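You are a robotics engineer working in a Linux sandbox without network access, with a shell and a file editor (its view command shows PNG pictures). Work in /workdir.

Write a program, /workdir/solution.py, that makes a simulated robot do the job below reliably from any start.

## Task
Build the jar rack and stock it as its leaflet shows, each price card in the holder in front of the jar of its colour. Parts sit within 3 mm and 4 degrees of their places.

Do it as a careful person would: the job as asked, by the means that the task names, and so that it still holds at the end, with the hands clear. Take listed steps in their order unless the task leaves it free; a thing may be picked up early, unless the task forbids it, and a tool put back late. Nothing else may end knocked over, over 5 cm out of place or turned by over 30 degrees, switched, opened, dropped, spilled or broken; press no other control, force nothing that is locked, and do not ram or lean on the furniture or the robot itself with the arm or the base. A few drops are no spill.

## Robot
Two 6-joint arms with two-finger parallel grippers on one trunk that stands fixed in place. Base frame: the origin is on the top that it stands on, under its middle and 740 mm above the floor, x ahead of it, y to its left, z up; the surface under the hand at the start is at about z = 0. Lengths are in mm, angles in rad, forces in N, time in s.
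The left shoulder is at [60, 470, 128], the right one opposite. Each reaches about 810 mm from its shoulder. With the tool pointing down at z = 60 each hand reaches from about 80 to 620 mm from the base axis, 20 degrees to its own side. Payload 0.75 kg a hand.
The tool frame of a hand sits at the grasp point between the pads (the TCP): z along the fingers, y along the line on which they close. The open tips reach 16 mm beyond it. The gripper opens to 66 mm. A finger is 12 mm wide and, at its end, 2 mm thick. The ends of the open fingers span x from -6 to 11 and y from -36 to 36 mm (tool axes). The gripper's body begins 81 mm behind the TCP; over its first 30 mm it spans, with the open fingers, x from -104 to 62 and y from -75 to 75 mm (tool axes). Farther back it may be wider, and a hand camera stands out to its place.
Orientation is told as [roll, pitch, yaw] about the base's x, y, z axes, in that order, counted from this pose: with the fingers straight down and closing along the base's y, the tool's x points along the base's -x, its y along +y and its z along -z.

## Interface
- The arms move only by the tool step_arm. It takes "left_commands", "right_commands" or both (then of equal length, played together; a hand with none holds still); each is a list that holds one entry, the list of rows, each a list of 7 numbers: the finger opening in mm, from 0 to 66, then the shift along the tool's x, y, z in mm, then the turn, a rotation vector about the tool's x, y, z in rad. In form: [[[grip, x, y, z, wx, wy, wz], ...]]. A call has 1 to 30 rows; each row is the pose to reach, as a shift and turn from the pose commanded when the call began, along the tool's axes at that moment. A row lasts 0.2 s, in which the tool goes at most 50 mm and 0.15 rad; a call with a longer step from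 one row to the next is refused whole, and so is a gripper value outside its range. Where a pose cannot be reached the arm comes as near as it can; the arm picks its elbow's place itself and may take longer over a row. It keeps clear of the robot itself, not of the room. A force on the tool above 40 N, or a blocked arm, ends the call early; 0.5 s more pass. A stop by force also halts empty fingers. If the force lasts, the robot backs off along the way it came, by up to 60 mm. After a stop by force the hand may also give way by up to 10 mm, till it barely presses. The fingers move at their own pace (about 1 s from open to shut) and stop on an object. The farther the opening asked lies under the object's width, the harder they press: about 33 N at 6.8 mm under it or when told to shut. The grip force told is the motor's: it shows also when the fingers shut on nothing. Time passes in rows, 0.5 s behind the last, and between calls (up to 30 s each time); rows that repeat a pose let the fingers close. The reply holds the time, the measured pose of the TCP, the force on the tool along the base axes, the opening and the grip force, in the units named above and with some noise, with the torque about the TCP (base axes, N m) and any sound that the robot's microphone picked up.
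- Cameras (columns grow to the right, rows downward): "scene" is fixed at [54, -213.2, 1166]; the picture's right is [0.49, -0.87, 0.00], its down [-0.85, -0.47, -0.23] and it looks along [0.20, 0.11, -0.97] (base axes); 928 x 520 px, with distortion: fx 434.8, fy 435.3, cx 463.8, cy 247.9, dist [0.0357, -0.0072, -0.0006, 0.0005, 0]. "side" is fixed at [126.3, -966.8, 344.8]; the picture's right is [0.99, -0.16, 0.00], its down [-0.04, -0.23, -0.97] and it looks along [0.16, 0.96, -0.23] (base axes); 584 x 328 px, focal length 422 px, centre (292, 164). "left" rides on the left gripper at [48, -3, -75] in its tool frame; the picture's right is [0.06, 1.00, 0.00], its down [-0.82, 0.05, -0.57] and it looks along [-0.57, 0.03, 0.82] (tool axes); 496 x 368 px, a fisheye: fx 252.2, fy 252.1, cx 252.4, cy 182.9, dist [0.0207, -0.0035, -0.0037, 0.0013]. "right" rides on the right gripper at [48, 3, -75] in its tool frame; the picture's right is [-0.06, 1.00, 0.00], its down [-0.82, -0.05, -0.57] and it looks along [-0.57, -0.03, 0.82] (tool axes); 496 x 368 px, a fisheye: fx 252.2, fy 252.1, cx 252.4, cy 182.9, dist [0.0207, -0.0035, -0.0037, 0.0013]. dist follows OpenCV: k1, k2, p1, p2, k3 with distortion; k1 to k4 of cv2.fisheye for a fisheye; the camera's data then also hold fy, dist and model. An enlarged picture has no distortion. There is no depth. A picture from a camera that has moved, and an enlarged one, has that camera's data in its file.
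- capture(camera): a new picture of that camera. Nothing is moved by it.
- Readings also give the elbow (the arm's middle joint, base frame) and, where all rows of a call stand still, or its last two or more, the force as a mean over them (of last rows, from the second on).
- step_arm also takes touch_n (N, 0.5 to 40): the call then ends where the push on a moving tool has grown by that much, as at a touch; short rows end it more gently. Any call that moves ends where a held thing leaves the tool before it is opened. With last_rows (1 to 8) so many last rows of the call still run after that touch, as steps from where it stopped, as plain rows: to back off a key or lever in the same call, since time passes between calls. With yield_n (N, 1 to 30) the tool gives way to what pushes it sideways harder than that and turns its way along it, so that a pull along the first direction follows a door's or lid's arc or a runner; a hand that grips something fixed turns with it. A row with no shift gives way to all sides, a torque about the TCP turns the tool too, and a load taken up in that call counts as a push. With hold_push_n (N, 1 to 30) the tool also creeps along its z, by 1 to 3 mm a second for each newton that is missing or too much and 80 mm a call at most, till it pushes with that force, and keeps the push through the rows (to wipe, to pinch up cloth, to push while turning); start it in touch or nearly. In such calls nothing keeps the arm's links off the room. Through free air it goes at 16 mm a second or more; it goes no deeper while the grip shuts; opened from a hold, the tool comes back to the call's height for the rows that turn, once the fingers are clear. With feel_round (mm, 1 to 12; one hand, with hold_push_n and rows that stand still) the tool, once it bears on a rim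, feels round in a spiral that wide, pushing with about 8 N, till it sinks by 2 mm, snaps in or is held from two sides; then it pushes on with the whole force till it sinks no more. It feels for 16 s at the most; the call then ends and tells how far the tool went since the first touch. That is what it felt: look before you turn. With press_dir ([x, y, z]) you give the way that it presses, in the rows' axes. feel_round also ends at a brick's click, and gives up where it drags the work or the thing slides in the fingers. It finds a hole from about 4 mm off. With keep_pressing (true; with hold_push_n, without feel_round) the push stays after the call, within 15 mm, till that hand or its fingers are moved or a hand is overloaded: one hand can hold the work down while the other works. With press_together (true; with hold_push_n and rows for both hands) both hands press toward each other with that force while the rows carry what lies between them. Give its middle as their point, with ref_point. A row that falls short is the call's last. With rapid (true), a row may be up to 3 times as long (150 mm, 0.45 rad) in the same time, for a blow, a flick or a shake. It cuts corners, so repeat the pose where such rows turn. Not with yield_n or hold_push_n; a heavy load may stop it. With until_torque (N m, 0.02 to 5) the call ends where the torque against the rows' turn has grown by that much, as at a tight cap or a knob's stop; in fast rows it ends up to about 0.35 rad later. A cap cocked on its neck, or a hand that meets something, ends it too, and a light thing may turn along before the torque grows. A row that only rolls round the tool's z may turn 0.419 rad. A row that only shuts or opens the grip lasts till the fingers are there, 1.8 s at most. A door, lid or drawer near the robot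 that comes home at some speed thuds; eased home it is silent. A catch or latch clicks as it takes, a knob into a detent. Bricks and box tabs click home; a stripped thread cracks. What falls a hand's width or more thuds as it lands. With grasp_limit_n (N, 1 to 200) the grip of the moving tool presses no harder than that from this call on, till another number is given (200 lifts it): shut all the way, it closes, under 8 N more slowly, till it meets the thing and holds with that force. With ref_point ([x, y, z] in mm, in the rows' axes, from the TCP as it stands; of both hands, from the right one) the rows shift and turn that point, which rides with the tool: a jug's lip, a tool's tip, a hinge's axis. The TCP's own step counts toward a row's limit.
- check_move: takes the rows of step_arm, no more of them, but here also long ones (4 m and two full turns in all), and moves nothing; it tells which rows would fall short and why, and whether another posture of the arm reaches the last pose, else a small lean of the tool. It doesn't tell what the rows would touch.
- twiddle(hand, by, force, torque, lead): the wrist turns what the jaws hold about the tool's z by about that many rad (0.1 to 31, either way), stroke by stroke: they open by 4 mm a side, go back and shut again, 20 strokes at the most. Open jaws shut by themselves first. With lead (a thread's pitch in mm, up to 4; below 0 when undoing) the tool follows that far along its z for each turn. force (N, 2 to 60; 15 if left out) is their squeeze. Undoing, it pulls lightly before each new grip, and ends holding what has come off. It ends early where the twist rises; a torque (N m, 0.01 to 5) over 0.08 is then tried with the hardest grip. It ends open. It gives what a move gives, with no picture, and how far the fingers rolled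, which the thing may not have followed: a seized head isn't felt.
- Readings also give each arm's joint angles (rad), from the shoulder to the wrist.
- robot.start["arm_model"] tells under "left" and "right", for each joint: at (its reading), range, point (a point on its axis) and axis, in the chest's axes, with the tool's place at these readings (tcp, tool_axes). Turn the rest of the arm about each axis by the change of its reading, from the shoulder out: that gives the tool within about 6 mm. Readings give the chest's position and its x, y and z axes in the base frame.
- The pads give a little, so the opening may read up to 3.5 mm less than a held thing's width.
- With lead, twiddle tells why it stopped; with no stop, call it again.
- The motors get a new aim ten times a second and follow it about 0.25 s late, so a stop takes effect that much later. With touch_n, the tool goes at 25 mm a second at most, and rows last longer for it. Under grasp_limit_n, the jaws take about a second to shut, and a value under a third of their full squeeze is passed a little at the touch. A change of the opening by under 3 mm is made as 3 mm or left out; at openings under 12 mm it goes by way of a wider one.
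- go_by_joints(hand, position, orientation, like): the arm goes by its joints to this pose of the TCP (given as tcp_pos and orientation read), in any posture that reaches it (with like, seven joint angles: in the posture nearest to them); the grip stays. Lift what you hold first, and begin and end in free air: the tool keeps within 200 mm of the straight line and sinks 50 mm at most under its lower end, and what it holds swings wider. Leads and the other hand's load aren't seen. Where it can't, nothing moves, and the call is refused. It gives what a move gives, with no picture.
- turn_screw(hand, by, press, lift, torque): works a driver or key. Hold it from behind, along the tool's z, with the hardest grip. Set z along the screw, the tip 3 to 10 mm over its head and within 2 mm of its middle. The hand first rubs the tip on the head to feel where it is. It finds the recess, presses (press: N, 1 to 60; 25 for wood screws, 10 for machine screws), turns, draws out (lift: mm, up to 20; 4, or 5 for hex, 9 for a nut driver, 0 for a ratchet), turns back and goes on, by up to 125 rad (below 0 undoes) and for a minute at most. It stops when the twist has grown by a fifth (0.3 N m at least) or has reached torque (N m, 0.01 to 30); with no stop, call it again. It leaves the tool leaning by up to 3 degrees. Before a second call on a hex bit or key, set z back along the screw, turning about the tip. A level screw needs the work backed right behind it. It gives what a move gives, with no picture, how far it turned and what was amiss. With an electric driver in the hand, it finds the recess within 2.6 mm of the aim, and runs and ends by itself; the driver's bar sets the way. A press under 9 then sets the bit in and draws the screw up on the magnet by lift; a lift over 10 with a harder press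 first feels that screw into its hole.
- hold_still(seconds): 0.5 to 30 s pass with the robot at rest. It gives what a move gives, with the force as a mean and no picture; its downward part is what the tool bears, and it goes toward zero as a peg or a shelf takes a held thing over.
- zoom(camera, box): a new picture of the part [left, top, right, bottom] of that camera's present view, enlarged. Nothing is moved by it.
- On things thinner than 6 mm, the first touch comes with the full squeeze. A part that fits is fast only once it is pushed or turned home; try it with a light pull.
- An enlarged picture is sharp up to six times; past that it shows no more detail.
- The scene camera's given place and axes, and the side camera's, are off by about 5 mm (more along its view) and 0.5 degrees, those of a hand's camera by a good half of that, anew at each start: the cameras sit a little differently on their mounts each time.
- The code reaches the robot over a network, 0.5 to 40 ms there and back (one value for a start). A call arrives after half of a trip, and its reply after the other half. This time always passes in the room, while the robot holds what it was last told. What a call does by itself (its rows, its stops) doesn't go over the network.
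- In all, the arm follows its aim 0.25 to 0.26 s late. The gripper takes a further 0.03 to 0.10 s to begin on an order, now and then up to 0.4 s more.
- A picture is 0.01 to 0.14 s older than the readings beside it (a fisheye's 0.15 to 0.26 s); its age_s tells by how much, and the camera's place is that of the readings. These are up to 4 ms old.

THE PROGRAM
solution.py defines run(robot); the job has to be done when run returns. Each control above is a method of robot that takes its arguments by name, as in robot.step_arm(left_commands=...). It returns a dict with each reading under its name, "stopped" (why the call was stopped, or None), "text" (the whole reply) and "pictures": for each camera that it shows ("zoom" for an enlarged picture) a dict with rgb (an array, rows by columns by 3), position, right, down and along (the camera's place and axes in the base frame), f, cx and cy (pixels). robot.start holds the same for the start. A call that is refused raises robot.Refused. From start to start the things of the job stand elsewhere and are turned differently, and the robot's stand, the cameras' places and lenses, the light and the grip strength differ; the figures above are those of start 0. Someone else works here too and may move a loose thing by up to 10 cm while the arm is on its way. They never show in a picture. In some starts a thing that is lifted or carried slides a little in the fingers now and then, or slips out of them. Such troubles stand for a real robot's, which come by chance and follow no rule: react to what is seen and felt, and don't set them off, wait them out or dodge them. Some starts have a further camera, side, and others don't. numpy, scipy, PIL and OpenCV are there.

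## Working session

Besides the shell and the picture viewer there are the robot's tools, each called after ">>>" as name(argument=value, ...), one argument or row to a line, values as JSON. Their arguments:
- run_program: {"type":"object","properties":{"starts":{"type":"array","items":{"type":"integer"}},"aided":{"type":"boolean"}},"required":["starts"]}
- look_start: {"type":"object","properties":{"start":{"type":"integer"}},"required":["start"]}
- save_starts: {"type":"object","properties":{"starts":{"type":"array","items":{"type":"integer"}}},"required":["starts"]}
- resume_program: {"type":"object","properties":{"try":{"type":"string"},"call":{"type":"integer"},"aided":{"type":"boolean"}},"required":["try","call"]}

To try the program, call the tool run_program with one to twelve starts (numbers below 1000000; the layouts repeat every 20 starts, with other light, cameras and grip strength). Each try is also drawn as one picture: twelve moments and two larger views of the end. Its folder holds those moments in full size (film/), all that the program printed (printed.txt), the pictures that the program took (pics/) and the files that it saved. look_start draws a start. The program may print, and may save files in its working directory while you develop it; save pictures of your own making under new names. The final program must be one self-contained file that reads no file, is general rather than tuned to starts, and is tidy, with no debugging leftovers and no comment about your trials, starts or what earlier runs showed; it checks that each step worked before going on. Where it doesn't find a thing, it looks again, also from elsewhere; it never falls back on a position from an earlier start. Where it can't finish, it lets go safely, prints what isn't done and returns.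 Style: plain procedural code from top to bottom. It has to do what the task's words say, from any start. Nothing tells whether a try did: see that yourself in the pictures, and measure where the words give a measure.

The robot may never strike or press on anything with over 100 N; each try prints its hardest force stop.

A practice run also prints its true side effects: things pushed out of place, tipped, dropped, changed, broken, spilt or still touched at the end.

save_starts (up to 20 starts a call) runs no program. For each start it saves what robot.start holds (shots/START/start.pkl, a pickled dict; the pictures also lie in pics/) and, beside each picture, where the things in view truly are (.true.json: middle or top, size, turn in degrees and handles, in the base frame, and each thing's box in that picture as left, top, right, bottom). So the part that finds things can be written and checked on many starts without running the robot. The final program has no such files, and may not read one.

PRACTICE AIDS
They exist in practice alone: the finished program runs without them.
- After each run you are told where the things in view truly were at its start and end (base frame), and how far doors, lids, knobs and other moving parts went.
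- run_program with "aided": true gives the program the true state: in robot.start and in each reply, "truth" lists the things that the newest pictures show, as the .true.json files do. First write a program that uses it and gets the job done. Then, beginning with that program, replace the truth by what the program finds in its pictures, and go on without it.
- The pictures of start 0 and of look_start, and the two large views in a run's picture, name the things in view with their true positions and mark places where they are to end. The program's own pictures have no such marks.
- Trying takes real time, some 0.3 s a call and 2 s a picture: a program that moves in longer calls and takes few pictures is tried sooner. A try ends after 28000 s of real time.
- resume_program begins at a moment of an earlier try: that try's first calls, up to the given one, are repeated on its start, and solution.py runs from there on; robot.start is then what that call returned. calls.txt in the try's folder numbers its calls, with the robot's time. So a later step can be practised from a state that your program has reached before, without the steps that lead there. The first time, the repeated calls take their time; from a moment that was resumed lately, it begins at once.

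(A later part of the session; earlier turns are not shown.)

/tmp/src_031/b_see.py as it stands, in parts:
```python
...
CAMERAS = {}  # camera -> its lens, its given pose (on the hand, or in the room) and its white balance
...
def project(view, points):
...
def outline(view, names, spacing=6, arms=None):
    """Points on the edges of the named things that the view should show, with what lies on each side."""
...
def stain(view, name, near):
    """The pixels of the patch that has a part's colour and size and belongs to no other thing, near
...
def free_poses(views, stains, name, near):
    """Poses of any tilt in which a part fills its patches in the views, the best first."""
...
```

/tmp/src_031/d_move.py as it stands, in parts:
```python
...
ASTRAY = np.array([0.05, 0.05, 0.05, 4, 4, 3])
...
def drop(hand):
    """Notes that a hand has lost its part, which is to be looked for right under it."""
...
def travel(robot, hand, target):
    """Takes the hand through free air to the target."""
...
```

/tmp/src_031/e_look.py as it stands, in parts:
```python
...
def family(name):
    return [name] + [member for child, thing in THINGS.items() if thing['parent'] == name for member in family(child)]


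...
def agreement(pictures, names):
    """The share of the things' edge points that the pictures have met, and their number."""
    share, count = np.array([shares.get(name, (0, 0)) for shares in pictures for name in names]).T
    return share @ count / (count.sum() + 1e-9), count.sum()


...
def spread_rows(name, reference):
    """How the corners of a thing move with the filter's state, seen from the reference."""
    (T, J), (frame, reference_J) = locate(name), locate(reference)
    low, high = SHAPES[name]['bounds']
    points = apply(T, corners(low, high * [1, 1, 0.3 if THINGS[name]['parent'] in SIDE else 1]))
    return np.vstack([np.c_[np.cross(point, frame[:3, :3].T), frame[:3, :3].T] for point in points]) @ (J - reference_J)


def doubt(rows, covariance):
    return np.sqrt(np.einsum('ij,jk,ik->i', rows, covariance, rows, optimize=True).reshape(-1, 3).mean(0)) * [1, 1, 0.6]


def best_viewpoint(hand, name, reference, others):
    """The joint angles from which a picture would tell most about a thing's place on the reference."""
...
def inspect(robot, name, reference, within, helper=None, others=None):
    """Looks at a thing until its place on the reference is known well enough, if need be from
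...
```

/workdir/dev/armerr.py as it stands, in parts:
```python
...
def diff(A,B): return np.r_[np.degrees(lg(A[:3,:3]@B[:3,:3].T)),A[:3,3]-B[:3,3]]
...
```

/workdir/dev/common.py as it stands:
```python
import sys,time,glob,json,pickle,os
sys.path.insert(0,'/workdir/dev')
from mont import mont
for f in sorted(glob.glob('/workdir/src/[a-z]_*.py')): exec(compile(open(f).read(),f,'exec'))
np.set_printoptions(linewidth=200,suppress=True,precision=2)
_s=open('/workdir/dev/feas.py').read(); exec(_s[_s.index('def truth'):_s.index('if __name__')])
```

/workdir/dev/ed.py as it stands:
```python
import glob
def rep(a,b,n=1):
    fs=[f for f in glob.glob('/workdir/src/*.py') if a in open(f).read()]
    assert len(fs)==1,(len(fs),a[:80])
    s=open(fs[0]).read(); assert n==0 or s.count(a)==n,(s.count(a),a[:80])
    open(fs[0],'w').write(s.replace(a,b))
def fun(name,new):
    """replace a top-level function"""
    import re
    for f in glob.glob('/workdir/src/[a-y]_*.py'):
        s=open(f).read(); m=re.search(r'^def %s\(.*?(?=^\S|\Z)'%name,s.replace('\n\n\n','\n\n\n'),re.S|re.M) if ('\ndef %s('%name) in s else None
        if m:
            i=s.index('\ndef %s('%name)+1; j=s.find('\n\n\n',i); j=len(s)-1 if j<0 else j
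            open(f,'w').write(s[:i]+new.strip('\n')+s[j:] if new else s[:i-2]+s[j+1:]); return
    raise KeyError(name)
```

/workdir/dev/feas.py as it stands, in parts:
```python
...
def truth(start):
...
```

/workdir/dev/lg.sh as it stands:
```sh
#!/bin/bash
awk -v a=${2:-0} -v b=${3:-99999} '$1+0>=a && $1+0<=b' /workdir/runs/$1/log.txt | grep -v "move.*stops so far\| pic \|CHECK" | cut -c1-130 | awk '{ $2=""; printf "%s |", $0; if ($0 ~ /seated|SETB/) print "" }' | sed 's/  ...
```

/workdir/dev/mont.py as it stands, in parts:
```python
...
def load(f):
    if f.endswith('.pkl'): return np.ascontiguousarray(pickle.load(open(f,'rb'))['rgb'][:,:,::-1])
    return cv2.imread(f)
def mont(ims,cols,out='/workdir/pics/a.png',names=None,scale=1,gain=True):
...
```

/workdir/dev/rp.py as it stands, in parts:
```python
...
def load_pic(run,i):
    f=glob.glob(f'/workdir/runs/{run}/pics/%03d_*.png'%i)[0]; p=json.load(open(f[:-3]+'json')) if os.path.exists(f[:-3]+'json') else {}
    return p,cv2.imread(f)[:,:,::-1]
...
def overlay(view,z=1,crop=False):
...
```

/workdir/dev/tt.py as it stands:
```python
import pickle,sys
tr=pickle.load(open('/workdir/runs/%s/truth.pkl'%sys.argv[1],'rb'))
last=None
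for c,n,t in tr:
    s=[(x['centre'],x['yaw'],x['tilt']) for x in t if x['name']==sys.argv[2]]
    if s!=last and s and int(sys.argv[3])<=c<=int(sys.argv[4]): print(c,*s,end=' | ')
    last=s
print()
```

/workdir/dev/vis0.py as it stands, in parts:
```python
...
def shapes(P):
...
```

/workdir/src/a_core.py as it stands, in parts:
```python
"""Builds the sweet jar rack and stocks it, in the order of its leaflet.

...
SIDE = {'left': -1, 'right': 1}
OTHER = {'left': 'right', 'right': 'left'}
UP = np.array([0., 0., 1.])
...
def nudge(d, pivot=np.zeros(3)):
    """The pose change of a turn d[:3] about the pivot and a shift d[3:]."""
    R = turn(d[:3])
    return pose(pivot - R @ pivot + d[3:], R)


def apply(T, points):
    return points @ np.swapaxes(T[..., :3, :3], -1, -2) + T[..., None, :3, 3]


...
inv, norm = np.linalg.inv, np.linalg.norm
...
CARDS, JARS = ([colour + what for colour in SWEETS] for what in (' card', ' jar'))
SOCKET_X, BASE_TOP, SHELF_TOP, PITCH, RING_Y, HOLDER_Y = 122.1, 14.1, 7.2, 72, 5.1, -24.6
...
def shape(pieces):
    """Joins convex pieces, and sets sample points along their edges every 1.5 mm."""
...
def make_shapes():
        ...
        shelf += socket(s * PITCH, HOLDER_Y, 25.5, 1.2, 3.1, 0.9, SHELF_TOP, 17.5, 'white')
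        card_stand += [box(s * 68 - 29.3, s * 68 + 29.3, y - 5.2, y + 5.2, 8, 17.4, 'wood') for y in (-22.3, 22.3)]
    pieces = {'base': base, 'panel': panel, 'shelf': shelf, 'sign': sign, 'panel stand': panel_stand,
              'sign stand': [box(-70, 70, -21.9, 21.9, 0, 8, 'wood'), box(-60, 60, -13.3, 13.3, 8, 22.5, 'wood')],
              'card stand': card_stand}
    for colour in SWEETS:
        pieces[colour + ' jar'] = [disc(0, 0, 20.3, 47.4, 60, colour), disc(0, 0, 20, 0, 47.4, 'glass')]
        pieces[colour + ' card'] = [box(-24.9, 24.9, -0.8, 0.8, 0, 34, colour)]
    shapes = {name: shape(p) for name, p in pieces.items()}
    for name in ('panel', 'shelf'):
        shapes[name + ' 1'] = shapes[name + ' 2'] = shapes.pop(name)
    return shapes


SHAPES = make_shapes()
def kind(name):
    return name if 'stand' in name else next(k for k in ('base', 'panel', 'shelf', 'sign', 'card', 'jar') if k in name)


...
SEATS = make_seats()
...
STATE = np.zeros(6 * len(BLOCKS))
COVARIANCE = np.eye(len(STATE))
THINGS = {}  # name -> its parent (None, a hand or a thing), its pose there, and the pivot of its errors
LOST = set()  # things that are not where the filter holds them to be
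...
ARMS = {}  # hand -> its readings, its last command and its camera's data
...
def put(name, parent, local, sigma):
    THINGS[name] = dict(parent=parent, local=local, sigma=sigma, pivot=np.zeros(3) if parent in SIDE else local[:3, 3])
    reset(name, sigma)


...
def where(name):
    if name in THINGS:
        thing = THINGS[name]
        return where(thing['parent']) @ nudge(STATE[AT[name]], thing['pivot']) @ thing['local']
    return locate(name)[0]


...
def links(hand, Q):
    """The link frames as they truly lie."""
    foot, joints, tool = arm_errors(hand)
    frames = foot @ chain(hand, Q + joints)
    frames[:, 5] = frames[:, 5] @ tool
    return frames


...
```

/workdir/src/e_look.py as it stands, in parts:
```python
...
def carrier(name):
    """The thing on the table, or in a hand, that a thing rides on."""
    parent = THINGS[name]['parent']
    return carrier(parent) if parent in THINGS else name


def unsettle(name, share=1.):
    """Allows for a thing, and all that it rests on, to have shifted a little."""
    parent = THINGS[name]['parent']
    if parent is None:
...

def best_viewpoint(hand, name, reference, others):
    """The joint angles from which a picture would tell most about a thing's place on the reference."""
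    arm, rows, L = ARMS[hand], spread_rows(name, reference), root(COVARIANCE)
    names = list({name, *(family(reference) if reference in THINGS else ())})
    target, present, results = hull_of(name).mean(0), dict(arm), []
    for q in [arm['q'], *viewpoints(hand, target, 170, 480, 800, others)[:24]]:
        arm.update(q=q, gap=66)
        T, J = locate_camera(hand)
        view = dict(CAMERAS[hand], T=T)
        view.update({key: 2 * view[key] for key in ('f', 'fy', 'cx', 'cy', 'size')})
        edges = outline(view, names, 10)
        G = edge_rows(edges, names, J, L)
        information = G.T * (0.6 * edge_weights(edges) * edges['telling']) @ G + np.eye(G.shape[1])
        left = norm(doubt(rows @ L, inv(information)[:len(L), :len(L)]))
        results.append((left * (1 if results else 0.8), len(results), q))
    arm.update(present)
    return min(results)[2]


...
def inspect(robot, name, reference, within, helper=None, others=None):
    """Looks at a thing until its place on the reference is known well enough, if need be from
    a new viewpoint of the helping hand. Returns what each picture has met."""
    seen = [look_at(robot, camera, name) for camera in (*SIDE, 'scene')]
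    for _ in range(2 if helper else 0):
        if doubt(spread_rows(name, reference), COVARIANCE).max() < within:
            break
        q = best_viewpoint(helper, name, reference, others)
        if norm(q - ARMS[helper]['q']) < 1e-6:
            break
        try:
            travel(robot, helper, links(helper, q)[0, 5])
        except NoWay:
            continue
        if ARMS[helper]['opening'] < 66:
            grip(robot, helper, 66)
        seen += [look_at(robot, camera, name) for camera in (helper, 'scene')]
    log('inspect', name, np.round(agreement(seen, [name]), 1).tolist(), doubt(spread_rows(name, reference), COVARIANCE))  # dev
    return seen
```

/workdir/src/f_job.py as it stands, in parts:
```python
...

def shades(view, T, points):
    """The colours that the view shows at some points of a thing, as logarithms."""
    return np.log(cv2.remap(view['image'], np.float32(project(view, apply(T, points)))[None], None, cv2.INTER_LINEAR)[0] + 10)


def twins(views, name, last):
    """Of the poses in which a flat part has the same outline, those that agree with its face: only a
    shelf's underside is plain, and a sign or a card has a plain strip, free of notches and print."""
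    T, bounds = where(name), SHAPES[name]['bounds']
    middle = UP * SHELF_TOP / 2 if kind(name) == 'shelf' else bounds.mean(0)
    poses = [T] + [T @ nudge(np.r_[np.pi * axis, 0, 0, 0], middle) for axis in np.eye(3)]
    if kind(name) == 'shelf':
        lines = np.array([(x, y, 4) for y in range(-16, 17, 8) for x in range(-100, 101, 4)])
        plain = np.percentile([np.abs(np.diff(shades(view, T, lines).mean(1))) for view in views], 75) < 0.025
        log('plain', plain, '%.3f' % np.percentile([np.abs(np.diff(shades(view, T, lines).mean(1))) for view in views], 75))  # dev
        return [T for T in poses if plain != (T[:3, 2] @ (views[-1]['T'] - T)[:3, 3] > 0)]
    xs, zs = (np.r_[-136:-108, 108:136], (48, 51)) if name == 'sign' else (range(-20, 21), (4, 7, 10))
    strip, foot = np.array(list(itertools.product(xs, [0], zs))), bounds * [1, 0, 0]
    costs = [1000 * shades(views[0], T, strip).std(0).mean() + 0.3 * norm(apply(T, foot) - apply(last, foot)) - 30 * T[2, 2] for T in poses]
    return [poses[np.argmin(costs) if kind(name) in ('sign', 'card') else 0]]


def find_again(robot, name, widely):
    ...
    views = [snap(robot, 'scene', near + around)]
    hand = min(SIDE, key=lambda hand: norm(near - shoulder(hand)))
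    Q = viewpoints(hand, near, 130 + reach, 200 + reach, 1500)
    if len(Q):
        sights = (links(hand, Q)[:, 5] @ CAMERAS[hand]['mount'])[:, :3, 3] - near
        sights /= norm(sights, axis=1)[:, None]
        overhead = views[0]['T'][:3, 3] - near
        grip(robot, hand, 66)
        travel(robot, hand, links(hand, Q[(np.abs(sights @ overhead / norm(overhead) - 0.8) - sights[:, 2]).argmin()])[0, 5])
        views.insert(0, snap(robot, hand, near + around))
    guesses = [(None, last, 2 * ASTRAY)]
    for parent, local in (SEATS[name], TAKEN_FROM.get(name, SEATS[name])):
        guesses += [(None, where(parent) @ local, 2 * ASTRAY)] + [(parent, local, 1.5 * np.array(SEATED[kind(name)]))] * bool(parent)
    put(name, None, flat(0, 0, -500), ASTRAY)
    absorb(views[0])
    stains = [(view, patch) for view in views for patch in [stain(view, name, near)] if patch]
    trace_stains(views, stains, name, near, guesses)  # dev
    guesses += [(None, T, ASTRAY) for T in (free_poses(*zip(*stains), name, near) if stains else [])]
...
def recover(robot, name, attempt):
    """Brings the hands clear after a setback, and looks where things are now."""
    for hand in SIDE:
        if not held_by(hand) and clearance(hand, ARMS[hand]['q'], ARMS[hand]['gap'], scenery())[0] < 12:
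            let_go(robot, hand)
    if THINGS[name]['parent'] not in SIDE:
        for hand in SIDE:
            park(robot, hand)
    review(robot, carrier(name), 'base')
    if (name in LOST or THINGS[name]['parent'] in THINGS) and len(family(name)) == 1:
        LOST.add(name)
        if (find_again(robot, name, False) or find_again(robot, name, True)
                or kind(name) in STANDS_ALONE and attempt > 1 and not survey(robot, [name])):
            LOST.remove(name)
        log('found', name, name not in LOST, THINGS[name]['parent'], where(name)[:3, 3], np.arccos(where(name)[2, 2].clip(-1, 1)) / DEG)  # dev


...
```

View /workdir/pics/a.png

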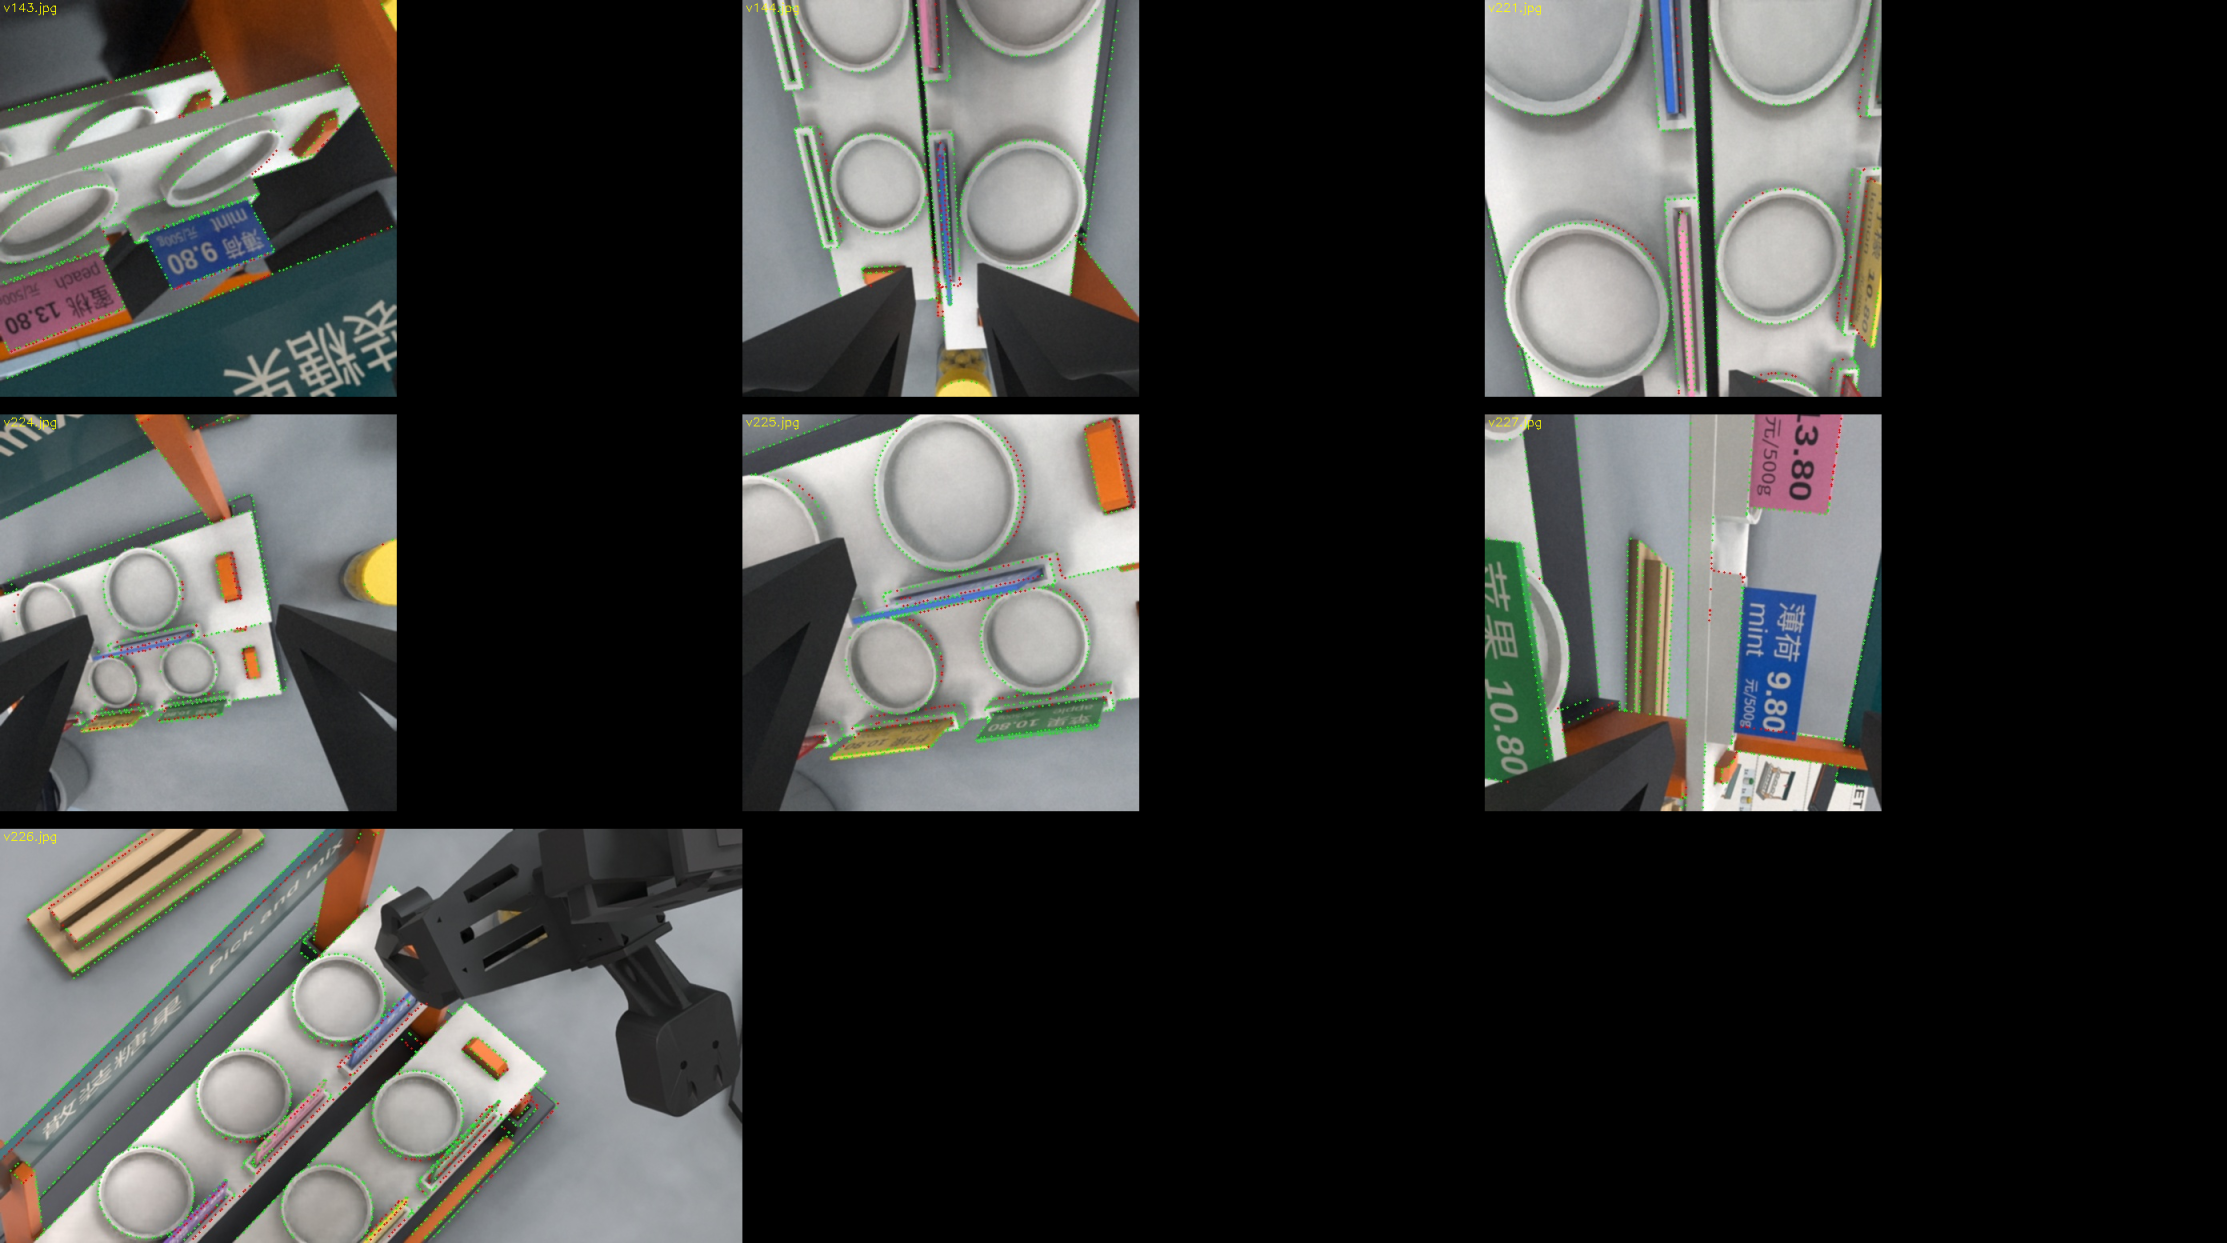

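```bash
cd /workdir && python3 dev/tt.py 032_start2 "jar shelf" 150 200 | sed 's/\.0//g; s/(\[581, 339, 9\], -3, 0)//g' | cut -c1-1200; bash dev/lg.sh 032_start2 150 175 | cut -c1-700; for r in 1 3 5 7 9 10; do echo "== $r"; awk '/SCRIPTED/{f=1} f' runs/032_start$r/log.txt | grep " find \| found \| plan \|inspect" | head -7 | cut -c1-170; done
```

```text
152 ([321, 309, 9], 83, 0)  | 153 ([321, 309, 28], 83, 0)  | 154 ([321, 309, 63], 83, 1)  | 155 ([302, 256, 112], -62, 1)  | 156 ([301, 33, 126], 158, 1)  | 157 ([310, 9, 103], 158, 0)  | 161 ([308, 1, 75], 158, 2)  | 163 ([308, 1, 74], 158, 2)  | 164 ([307, 1, 74], 158, 2)  | 165 ([309, 1, 75], 158, 1)  | 166 ([308, 1, 66], 157, 5)  | 167 ([308, 0, 62], 157, 8)  | 168 ([308, 1, 58], 157, 11)  | 169 ([308, 0, 58], 157, 11)  | 170 ([308, 0, 55], 158, 13)  | 200 ([307, 1, 71], 158, 13)  | 
151 at grip shelf 1 [ 0.1 0.1 -0.1] [-0. 0.4 0.1] |152 gap 57.2 |158 find shelf 1 0.39/146 0.40/153 0.37/141 0.34/152 0.36/148 0.38/148 0.38/144 |159 find shelf 1 0.31/50 0.31/58 0.29/57 0.24/52 0.36/50 0.28/55 0.30/46 |160 find shelf 1 0.59/171 0.58/169 0.57/170 0.59/167 0.58/169 0.59/166 0.59/166 |160 i[0.5, 367.4] [0.2 0.7 1.1] |162 find shelf 1 0.34/150 0.37/152 0.44/145 0.24/159 0.34/147 0.34/156 0.40/137 |163 find shelf 1 0.63/52 0.40/56 0.59/49 0.53/51 0.59/48 0.28/55 0.31/55 |164 find shelf 1 0.58/172 0.59/170 0.57/171 0.59/158 0.59/169 0.58/167 0.57/170 |164 i[0.5, 370.8] [0.2 0.3 0.3] |165 hover 17.0 [-0.6 -0. ] |166 sink 9.7 [-0.8 -0. ] |167 sink 2.8 [-0.8 -0.1] |168 sink -2.7 [-0
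175 SETBACK the shelf 1 is not to be seen in its place sits |

== 1
 630  874 find pink jar 0.00/0 0.00/0 0.00/0 0.26/12 0.00/0 0.00/0 0.00/0 0.00/0
 635  880 find pink jar 0.00/0 0.00/0 0.00/0 0.76/5 0.00/0 0.00/0 0.00/0
 635  880 find pink jar 0.58/13
 637  883 inspect pink jar [0.3, 92.0] [2.1 1.9 0.5]
 641  888 find pink jar 0.62/24
 641  888 found pink jar True None [ 396.7 -444.5   -0. ] 0.03
 641  889 plan pink jar 1.76 right [ 1.9  1.9 42.5]
== 3
 925 1176 find yellow jar 0.00/0 0.00/6 0.00/6 0.39/5 0.00/0 0.00/0
 930 1181 find yellow jar 0.00/0 0.03/6 0.00/6 0.24/13 0.00/0 0.00/0 0.00/0
 930 1181 found yellow jar False None [ 201.1 -333.    14.1] 46.65
 938 1194 find yellow jar 0.00/0 0.00/6 0.00/6 0.30/11 0.00/0 0.00/0 0.00/0
 943 1201 find yellow jar 0.00/0 0.03/6 0.00/6 0.09/10 0.00/0 0.00/0 0.00/0 0.00/0
 946 1206 find yellow jar 0.32/32
 950 1210 find yellow jar 0.25/32
== 5
 702  971 find red jar 0.00/0 0.00/6 0.07/4 0.00/10 0.00/0 0.00/0 0.00/0
 708  979 find red jar 0.00/0 0.00/0 0.00/0 0.00/0 0.00/0 0.00/0 0.00/0 0.00/0 0.00/0
 708  979 found red jar False None [ 307.4 -286.    14. ] 44.79
 715  989 find red jar 0.00/0 0.00/5 0.08/4 0.00/10 0.00/0 0.00/0 0.00/0 0.00/0 0.00/0 0.00/0
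 721  998 find red jar 0.00/0 0.00/0 0.00/0 0.00/0 0.00/0 0.00/0 0.00/0 0.00/0 0.00/0
 725 1004 find red jar 0.39/29
 729 1008 find red jar 0.39/29
== 7
 679  936 find yellow jar 0.00/0 0.00/0 0.00/0 0.22/11 0.00/0 0.00/0 0.00/0
 684  942 find yellow jar 0.00/0 0.00/0 0.00/0 0.34/9 0.00/0 0.00/0 0.00/0
 684  942 found yellow jar False None [ 195.9 -215.6   14. ] 45.77
 692  953 find yellow jar 0.00/0 0.00/0 0.00/0 0.72/6 0.00/0 0.00/0 0.00/0 0.00/0
 692  953 find yellow jar 0.74/6
 694  955 inspect yellow jar [0.2, 52.6] [2.7 2.7 1.7]
 699  959 find yellow jar 0.00/0 0.00/0 0.00/0 0.29/9 0.00/0 0.00/0 0.00/0
== 9
 594  867 find pink jar 0.21/6 0.00/0 0.00/0 0.24/10 0.00/0 0.00/0 0.00/0 0.00/0
 599  873 find pink jar 0.34/7 0.00/0 0.00/0 0.45/7 0.00/0 0.00/0 0.65/4 0.00/0
 599  873 found pink jar False None [ 302.4 -466.4   12.4] 45.33
 606  883 find pink jar 0.38/7 0.00/0 0.00/0 0.13/12 0.00/0 0.00/0 0.00/0 0.00/0
 611  890 find pink jar 0.29/6 0.00/0 0.00/0 0.14/4 0.00/0 0.00/0 0.00/0
 615  896 find pink jar 0.22/39
 616  897 find pink jar 0.17/39
== 10
 699  950 find red jar 0.00/0 0.00/7 0.00/7 0.49/13 0.00/0 0.00/0 0.00/0
 704  956 find red jar 0.00/0 0.31/6 0.00/7 0.25/10 0.00/0 0.00/0 0.00/0 0.00/0 0.00/0 0.00/0
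 704  956 found red jar False None [ 322.9 -272.1   14.2] 45.59
 712  967 find red jar 0.00/0 0.00/7 0.00/7 0.39/11 0.00/0 0.00/0 0.00/0 0.00/0
 718  975 find red jar 0.00/0 0.31/6 0.00/7 0.49/10 0.00/0 0.00/0 0.00/0 0.00/0
 721  979 find red jar 0.43/33
 721  979 found red jar True None [ 360.1 -308.5   -0. ] 0.01
```

```bash
cd /workdir/dev && OMP_NUM_THREADS=1 python3 tf2.py '032_start1/f0*' '032_start3/f1*' '032_start5/f0*' '032_start7/f0*' '032_start9/f0*' '032_start10/f0*' 2>&1 | grep -v " find " | cut -c1-200
```

```text
032_start1/f0630.pkl False 2 None [   0.   -0. -470.] [ 0. -0.  1.] 2s
032_start3/f1041.pkl False 2 None [  -0.    0. -470.] [-0.  0.  1.] 2s
032_start5/f0702.pkl False 2 None [   0.    0. -470.] [0. 0. 1.] 2s
032_start7/f0679.pkl False 2 None [  -0.    0. -470.] [-0. -0.  1.] 2s
032_start9/f0594.pkl False 2 None [  -0.   -0. -470.] [-0. -0.  1.] 2s
032_start10/f0699.pkl False 2 None [  -0.   -0. -470.] [-0. -0.  1.] 2s
```

```bash
cd /workdir/dev && cat > t49.py <<'E'
from rp import *
def log(*a): pass
ims=[]
for f in sys.argv[1:]:
    f=sorted(glob.glob('/workdir/runs/'+f))[0]
    a=pickle.load(open(f,'rb'))
    STATE[:],COVARIANCE[:]=a[0],a[1]; THINGS.clear(); THINGS.update(a[2]); ARMS.update(a[3]); CAMERAS.update(a[4])
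    views,name,near=a[5:8]
    stains=[(v,p) for v in views for p in [stain(v,name,near)] if p]
    P=free_poses(*zip(*stains),name,near)
    c0=int(os.path.basename(f)[1:5]); tr=None
    for c,n,t in pickle.load(open(os.path.dirname(f)+'/truth.pkl','rb')):
        s=[x for x in t if x['name']==name.replace('jar','sweet jar')]
        if c<=c0 and s: tr=s[0]
    print(f[14:],tr and (tr['centre'],tr['tilt']),[(apply(T,UP[None]*30)[0].round().tolist(),T[:3,2].round(1).tolist()) for T in P[:2]])
    for v,p in stains:
        im=overlay({k:x for k,x in v.items() if k!='edges'})
        cv2.drawContours(im,cv2.findContours(np.uint8(p[0]),cv2.RETR_LIST,cv2.CHAIN_APPROX_NONE)[0],-1,(255,0,0),1)
        U=project(v,apply(P[0],SHAPES[name]['point'][::4]))
        for u in U: cv2.circle(im,u.astype(int).tolist(),0,(0,255,0),-1)
        h=int(55*p[2]); c=U.mean(0).astype(int)
        ims.append(cv2.resize(cv2.getRectSubPix(im,(2*h,2*h),c.tolist()),(330,330),interpolation=cv2.INTER_CUBIC))
mont(ims,4,out='/workdir/pics/a.png')
E
OMP_NUM_THREADS=1 python3 t49.py '032_start1/f0635*' '032_start3/f0925*' '032_start5/f0708*' '032_start7/f0679*' '032_start9/f0594*' '032_start10/f0699*' 2>&1 | cut -c1-200
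```

```text
032_start1/f0635.pkl ([398.0, -447.0, 21.0], 90) [([403.0, -447.0, 24.0], [-0.2, 1.0, 0.0]), ([403.0, -446.0, 29.0], [-0.0, 0.8, -0.5])]
032_start3/f0925.pkl ([163.0, -361.0, 21.0], 90) [([164.0, -361.0, 24.0], [-0.8, -0.6, 0.1]), ([165.0, -361.0, 20.0], [0.9, 0.5, -0.1])]
032_start5/f0708.pkl ([192.0, -418.0, 21.0], 90) [([191.0, -425.0, 26.0], [0.5, -0.8, 0.0]), ([189.0, -424.0, 20.0], [-0.6, 0.8, 0.2])]
032_start7/f0679.pkl ([209.0, -259.0, 21.0], 90) [([224.0, -260.0, 19.0], [0.4, -0.9, 0.3]), ([223.0, -263.0, 22.0], [-0.5, 0.9, -0.0])]
032_start9/f0594.pkl ([302.0, -420.0, 21.0], 90) [([305.0, -414.0, 24.0], [-0.1, -1.0, -0.0]), ([303.0, -416.0, 24.0], [0.1, 1.0, 0.1])]
032_start10/f0699.pkl ([359.0, -307.0, 21.0], 90) [([362.0, -311.0, 24.0], [-0.7, 0.7, -0.2]), ([358.0, -310.0, 26.0], [0.5, -0.6, 0.6])]
```

View /workdir/pics/a.png

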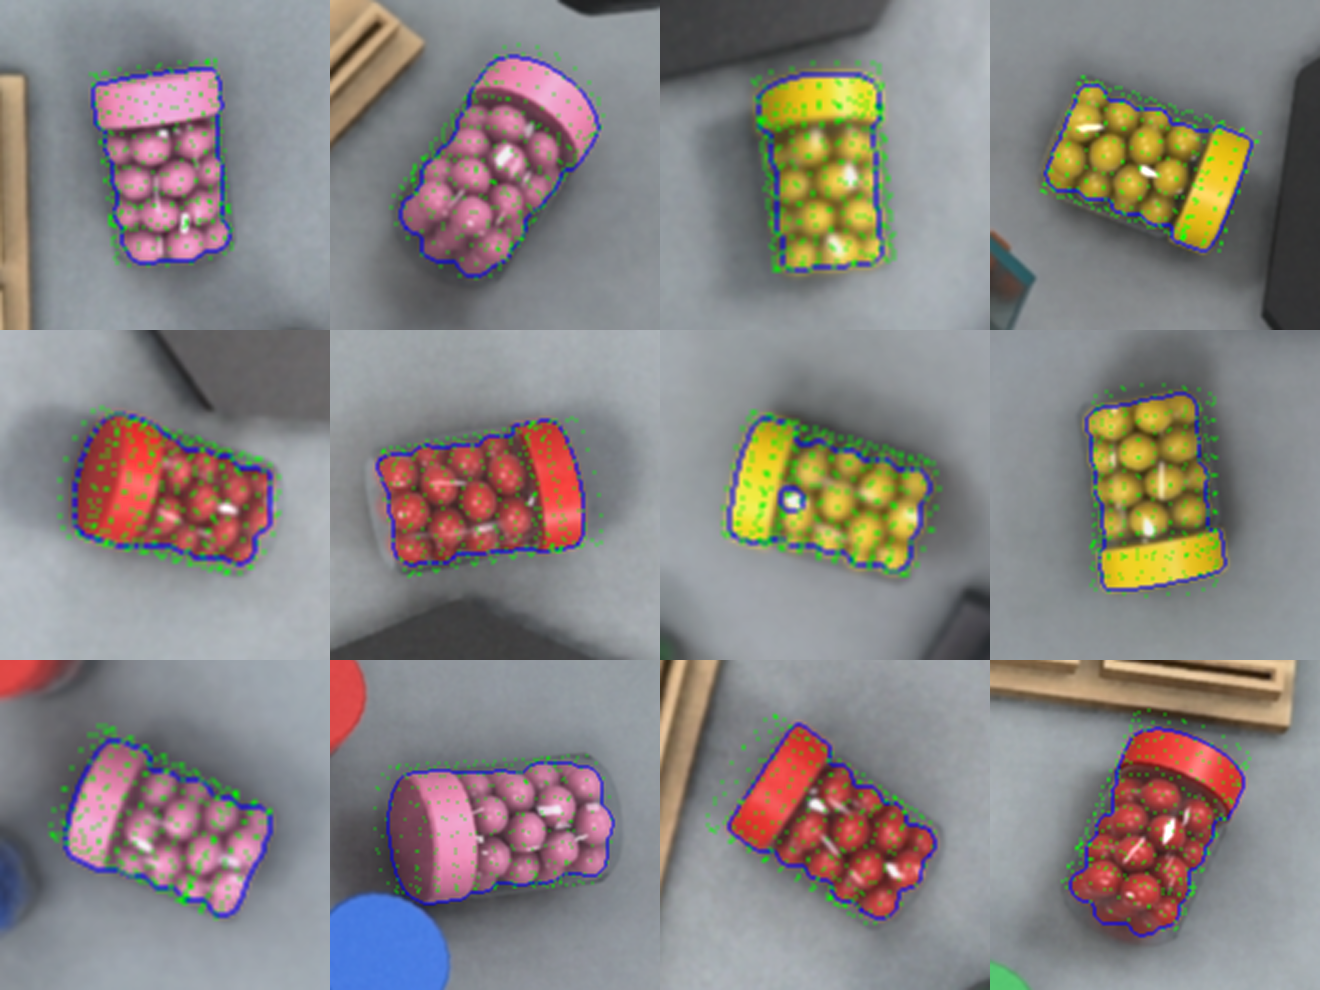

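```bash
cd /workdir/dev && cat > t50.py <<'E'
from rp import *
def log(*a): pass
ims=[]
for f in sys.argv[1:]:
    f=sorted(glob.glob('/workdir/runs/'+f))[0]
    a=pickle.load(open(f,'rb'))
    STATE[:],COVARIANCE[:]=a[0],a[1]; THINGS.clear(); THINGS.update(a[2]); ARMS.update(a[3]); CAMERAS.update(a[4])
    views,name,near=a[5:8]
    stains=[(v,p) for v in views for p in [stain(v,name,near)] if p]
    P=free_poses(*zip(*stains),name,near)
    put(name,None,P[0],ASTRAY)
    for v,p in stains:
        e=outline(v,[name]); print(v['camera'],'%.0f'%v['f'],'%.1f'%p[2],len(e['uv']),e['telling'].sum())
        im=overlay({k:x for k,x in v.items() if k!='edges'})
        U=project(v,apply(P[0],SHAPES[name]['point'][::4]))
        for u in e['uv']: cv2.circle(im,u.astype(int).tolist(),1,(0,255,0),-1)
        h=int(55*p[2]); c=U.mean(0).astype(int)
        ims.append(cv2.resize(cv2.getRectSubPix(im,(2*h,2*h),c.tolist()),(330,330),interpolation=cv2.INTER_CUBIC))
mont(ims,4,out='/workdir/pics/a.png')
E
OMP_NUM_THREADS=1 python3 t50.py '032_start1/f0635*' '032_start3/f0925*' '032_start5/f0708*' '032_start7/f0679*' '032_start9/f0594*' '032_start10/f0699*' 2>&1 | cut -c1-200
```

```text
right 378 1.3 3 3.0
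scene 1667 1.3 5 2.6
right 282 1.0 2 2.0
scene 2188 1.4 5 5.0
right 314 1.0 6 3.6000000000000005
scene 1580 1.3 3 3.0
right 273 1.0 0 0.0
scene 1622 1.4 1 0.2
right 271 1.0 2 2.0
scene 2062 1.6 4 4.0
right 349 1.3 2 2.0
scene 1874 1.5 2 0.4
```

```bash
cd /workdir && for f in runs/*/log.txt; do awk -v f=$f '/SCRIPTED DROP/{s=NR} / gap /{g=$1} /left the tool/{ if (!s || NR-s>6) print f, "gap at", g, "slip at", $1, $4, $5, substr($0, index($0,"stopped"), 22); w=NR} w && NR==w+1 && /SETBACK/{print "    ", $0}' $f; done | cut -c1-150; echo; grep -h "SLID" runs/03[12]*/log.txt | wc -l; grep -c SLID runs/03[12]*/log.txt | tr '\n' ' ' | sed 's/runs\///g; s/\/log.txt//g'
```

```text
runs/024_start2/log.txt gap at 1007 slip at 1011 left 25 stopped in row 1 (left
     1011 1756 SETBACK the left hand was stopped on its way steer
runs/024_start3/log.txt gap at 275 slip at 282 left 29 stopped in row 6 (left
runs/026_start24/log.txt gap at 88 slip at 95 right 29 stopped in row 30 (rig
runs/030_start19/log.txt gap at 192 slip at 195 right 29 stopped in row 9 (righ
      195  283 SETBACK the shelf 2 has slipped out of the fingers send
runs/031_start45/log.txt gap at 167 slip at 169 left 4 stopped in row 5 (left
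      169  272 SETBACK the shelf 1 has slipped out of the fingers send

15
031_start40:4 031_start42:0 031_start44:0 031_start45:5 031_start46:0 031_start50:1 031_start51:0 031_start52:0 031_start55:1 031_start58:0 031_start59:1 031_start61:0 032_start1:0 032_start10:0 032_start11:0 032_start2:0 032_start3:1 032_start5:0 032_start6:1 032_start7:0 032_start8:0 032_start9:1 
```

```bash
cd /workdir && awk '/plan pink card/{f=1} f' runs/032_start8/log.txt | grep -v " pic " | head -16 | cut -c1-420; python3 dev/tt.py 032_start8 "pink price card" 300 400 | cut -c1-600; echo; awk '/SCRIPTED/{f=1} f' runs/032_start2/log.txt | grep " find \| found \| plan \|inspect" | head -6 | cut -c1-170;  awk '/SCRIPTED/{f=1} f' runs/032_start11/log.txt | grep -v " pic " | head -14 | cut -c1-170; cat dev/build.py
```

```text
 288  459 plan pink card 2.93 right [ 0.  0. 41.]
 294  467 inspect pink card [0.8, 73.0] [0.7 0.6 0.5]
 297  470 inspect pink card [0.9, 75.4] [0.7 0.5 0.5]
 299  472 at grip pink card [0.1 0.1 0.2] [ 0.1 -0.  -0.9]
 300  473 gap 0.7
 304  479 SCRIPTED DROP pink card 1 [ 332.6 -305.7   33.5]
 305  481    move right 1 None ["right hand out of reach, approached as far as the arm can: row 1 (row 1: the arm can't take that pose from this posture; short by 0.0 mm and 0.052 rad)"]
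 305  482 SETBACK the right hand was stopped on its way grip
 312  493 find pink card 0.00/50 0.00/53 0.00/39 0.00/69 0.00/54 0.00/49 0.00/47
 315  500 find pink card 0.02/101 0.00/123 0.06/92 0.08/92 0.10/100 0.03/100 0.05/98
 315  500 inspect pink card [0.0, 207.2] [3.4 0.8 0.9]
 315  500 SETBACK the pink card is not where it should be in the hand deliver
 320  508 find pink card 0.12/96 0.03/122 0.00/91 0.06/94 0.07/100 0.08/97 0.12/93
 321  510 inspect pink card [0.0, 157.2] [4.7 0.9 1.9]
 321  510 SETBACK the pink card is not where it should be in the hand deliver
 325  516 find pink card 0.08/98 0.04/113 0.00/91 0.06/95 0.09/96 0.10/98 0.10/98
300 ([389.0, -305.0, 25.0], -90.0, 5) | 301 ([389.0, -305.0, 45.0], -90.0, 4) | 302 ([389.0, -305.0, 79.0], -90.0, 4) | 303 ([315.0, -307.0, 72.0], -90.0, 4) | 304 ([327.0, -306.0, 50.0], -90.0, 7) | 305 ([321.0, -306.0, 17.0], -90.0, 6) | 308 ([317.0, -306.0, 16.0], -90.0, 18) | 

 389  617 find blue card 0.72/31 0.00/0 0.00/0 0.19/37 0.00/31 0.91/91 0.91/99 0.92/89 0.91/71 0.90/87 0.91/74
 389  617 find blue card 0.91/93
 391  620 inspect blue card [0.9, 208.4] [1.5 1.5 0.3]
 391  620 found blue card True None [ 401.  -239.4    1.2] 74.84
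 391  621 plan blue card inf None None
 391  621 plan blue card inf None None
 387  594 SCRIPTED DROP pink card 1 [ 382.  -460.3   33.3]
 388  595 SETBACK the pink card has slipped out of the fingers check_load
 397  612 find pink card 0.38/24 0.00/0 0.00/0 0.69/28 0.00/26 0.93/68 0.94/64 0.91/65 0.92/68 0.89/67 0.94/69
 397  612 find pink card 0.93/65
 399  615 inspect pink card [0.9, 180.4] [1.6 1.5 0.4]
 399  615 found pink card True None [ 384.6 -459.8    1.8] 91.48
 399  616 plan pink card inf None None
 399  616 plan pink card 38.90 right [-14.   15.7  17. ]
 404  624 inspect pink card [0.9, 109.0] [0.6 0.4 0.7]
 406  626 inspect pink card [0.9, 107.0] [0.6 0.3 0.6]
 409  628 at grip pink card [ 0.  -0.   0.1] [-0.2 -0.2  0.4]
 410  630 gap 45.6
 413  634 SETBACK the fingers shut to 46 mm on the pink card take
 418  641 plan pink card inf None None
import sys,glob
s=''.join(open(f).read() for f in sorted(glob.glob('/workdir/src/[a-z]_*.py')))
import os
s=s.replace('STEPS_MAX = 99','STEPS_MAX = '+os.environ.get('N','99'))
s=s.replace('DROPS = None','DROPS = '+os.environ.get('DROPS','None'))
if len(sys.argv)>1:
    import base64,zlib
    s=s.replace('RESUME = None','import base64, zlib\nRESUME = zlib.decompress(base64.b64decode(%r))'%base64.b64encode(zlib.compress(open(sys.argv[1],'rb').read())))
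open('/workdir/solution.py','w').write(s)
```

```bash
cd /workdir && cat > /tmp/x.py <<'E'
from ed import *
rep("""    shapes = {name: shape(p) for name, p in pieces.items()}
""","""    shapes = {name: shape(p) for name, p in pieces.items()}
    for jar in JARS:
        shapes[jar]['inset'] += 2  # a round rim has no corners to keep away from
""")
fun('twins', '''def twins(views, name, last):
    """Of the poses in which a part has much the same outline, those that agree with its face: only a
    shelf's underside is plain, and the others have a plain spot that is free of notches, print and sweets."""
    T, bounds = where(name), SHAPES[name]['bounds']
    middle = UP * SHELF_TOP / 2 if kind(name) == 'shelf' else bounds.mean(0)
    poses = [T] + [T @ nudge(np.r_[np.pi * axis, 0, 0, 0], middle) for axis in np.eye(3) if kind(name) in PLAIN]
    spot, foot = np.array(list(itertools.product(*PLAIN.get(kind(name), [[0]] * 3)))), bounds * [1, 0, 0]
    if kind(name) == 'shelf':
        plain = np.percentile([np.abs(np.diff(shades(view, T, spot).mean(1))) for view in views], 75) < 0.025
        log('plain', plain, '%.3f' % np.percentile([np.abs(np.diff(shades(view, T, spot).mean(1))) for view in views], 75))  # dev
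        return [T for T in poses if plain != (T[:3, 2] @ (views[-1]['T'] - T)[:3, 3] > 0)]
    costs = [1000 * shades(views[0], T, spot).std(0).mean() + 0.3 * norm(apply(T, foot) - apply(last, foot)) - 30 * T[2, 2] for T in poses]
    log('twins', np.round(costs))  # dev
    return [poses[np.argmin(costs)]]
''')
rep('''def shades(view, T, points):''','''PLAIN = {'shelf': (range(-100, 101, 4), range(-16, 17, 8), [4]), 'sign': (np.r_[-136:-108, 108:136], [0], (48, 51)),
         'card': (range(-20, 21), [0], (4, 7, 10)), 'jar': ((-8, 0, 8), (-8, 0, 8), (53, 56))}


def shades(view, T, points):''')
rep("""        travel(robot, hand, links(hand, Q[(np.abs(sights @ overhead / norm(overhead) - 0.8) - sights[:, 2]).argmin()])[0, 5])
""","""        facing = np.abs(sights @ last[:3, np.ptp(SHAPES[name]['bounds'], axis=0).argmin()]).clip(0, 0.6)
        cost = np.abs(sights @ overhead / norm(overhead) - 0.8) - sights[:, 2] - facing
        travel(robot, hand, links(hand, Q[cost.argmin()])[0, 5])
""")
rep("""def best_viewpoint(hand, name, reference, others):
    \"\"\"The joint angles from which a picture would tell most about a thing's place on the reference.\"\"\"
""","""def best_viewpoint(hand, name, reference, others, staying):
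    \"\"\"The joint angles from which a picture would tell most about a thing's place on the reference.
    The doubt that would be left where the hand is now is weighed by a factor of its own.\"\"\"
""")
rep("(1 if results else 0.8)","(1 if results else staying)")
rep("""        if doubt(spread_rows(name, reference), COVARIANCE).max() < within:
            break
        q = best_viewpoint(helper, name, reference, others)
""","""        share, count = agreement(seen, [name])
        if doubt(spread_rows(name, reference), COVARIANCE).max() < within and share > 0.45:
            break
        q = best_viewpoint(helper, name, reference, others, 0.8 if share > 0.45 else 100)
""")
rep("""    if (name in LOST or THINGS[name]['parent'] in THINGS) and len(family(name)) == 1:
        LOST.add(name)
""","""    parent = THINGS[name]['parent']
    if parent in SIDE:
        if attempt > 2 and agreement(inspect(robot, name, parent, 1, OTHER[parent]), [name])[0] < 0.15:
            drop(parent)
    elif (name in LOST or parent or attempt > 1) and len(family(name)) == 1 and name in SEATS:
        LOST.add(name)
""")
E
PYTHONPATH=dev python3 /tmp/x.py && cd dev && OMP_NUM_THREADS=1 python3 tf2.py '032_start1/f0635*' '032_start3/f0925*' '032_start5/f0708*' '032_start7/f0679*' '032_start9/f0594*' '032_start10/f0699*' 2>&1 | cut -c1-200
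```

```text
   0    2 find pink jar 0.31/11 0.00/0 0.00/0 0.35/40 0.68/23 0.60/15 0.77/19 0.86/16
   0    2 twins [ 54. 126. 134.  60.]
   0    2 find pink jar 0.88/16
032_start1/f0635.pkl True 2 None [ 402. -444.   24.] [ 0.27 -0.95 -0.17] 2s
   0    3 find yellow jar 0.14/23 0.00/19 0.00/19 0.37/30 0.71/7 0.90/9 0.00/0
032_start3/f0925.pkl False 2 None [   0.    0. -470.] [0. 0. 1.] 1s
   0    5 find red jar 0.14/18 0.00/0 0.00/0 0.12/24 0.49/12 0.93/14 0.58/11 0.83/15
   0    5 twins [164. 300. 303. 167.]
   0    5 find red jar 0.93/14
032_start5/f0708.pkl True 2 None [ 189. -420.   24.] [ 0.53 -0.85 -0.  ] 2s
   0    7 find yellow jar 0.36/21 0.36/7 0.00/3 0.35/29 0.94/7 0.85/14 0.00/0
   0    7 twins [316. 134. 131. 315.]
   0    7 find yellow jar 0.64/7
032_start7/f0679.pkl True 2 None [ 220. -263.   20.] [ 0.5  -0.84  0.19] 2s
   0    8 find pink jar 0.61/24 0.00/0 0.00/0 0.07/35 0.69/18 0.90/12 0.69/9 0.67/1
   0    8 twins [138. 139. 140. 141.]
   0    8 find pink jar 0.91/12
032_start9/f0594.pkl True 2 None [ 304. -420.   17.] [ 0.02  1.   -0.02] 2s
   0   10 find red jar 0.12/27 0.29/17 0.00/16 0.16/39 0.82/9 0.94/9 0.42/20 0.65/17
032_start10/f0699.pkl False 2 None [  -0.   -0. -470.] [-0. -0.  1.] 2s
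```

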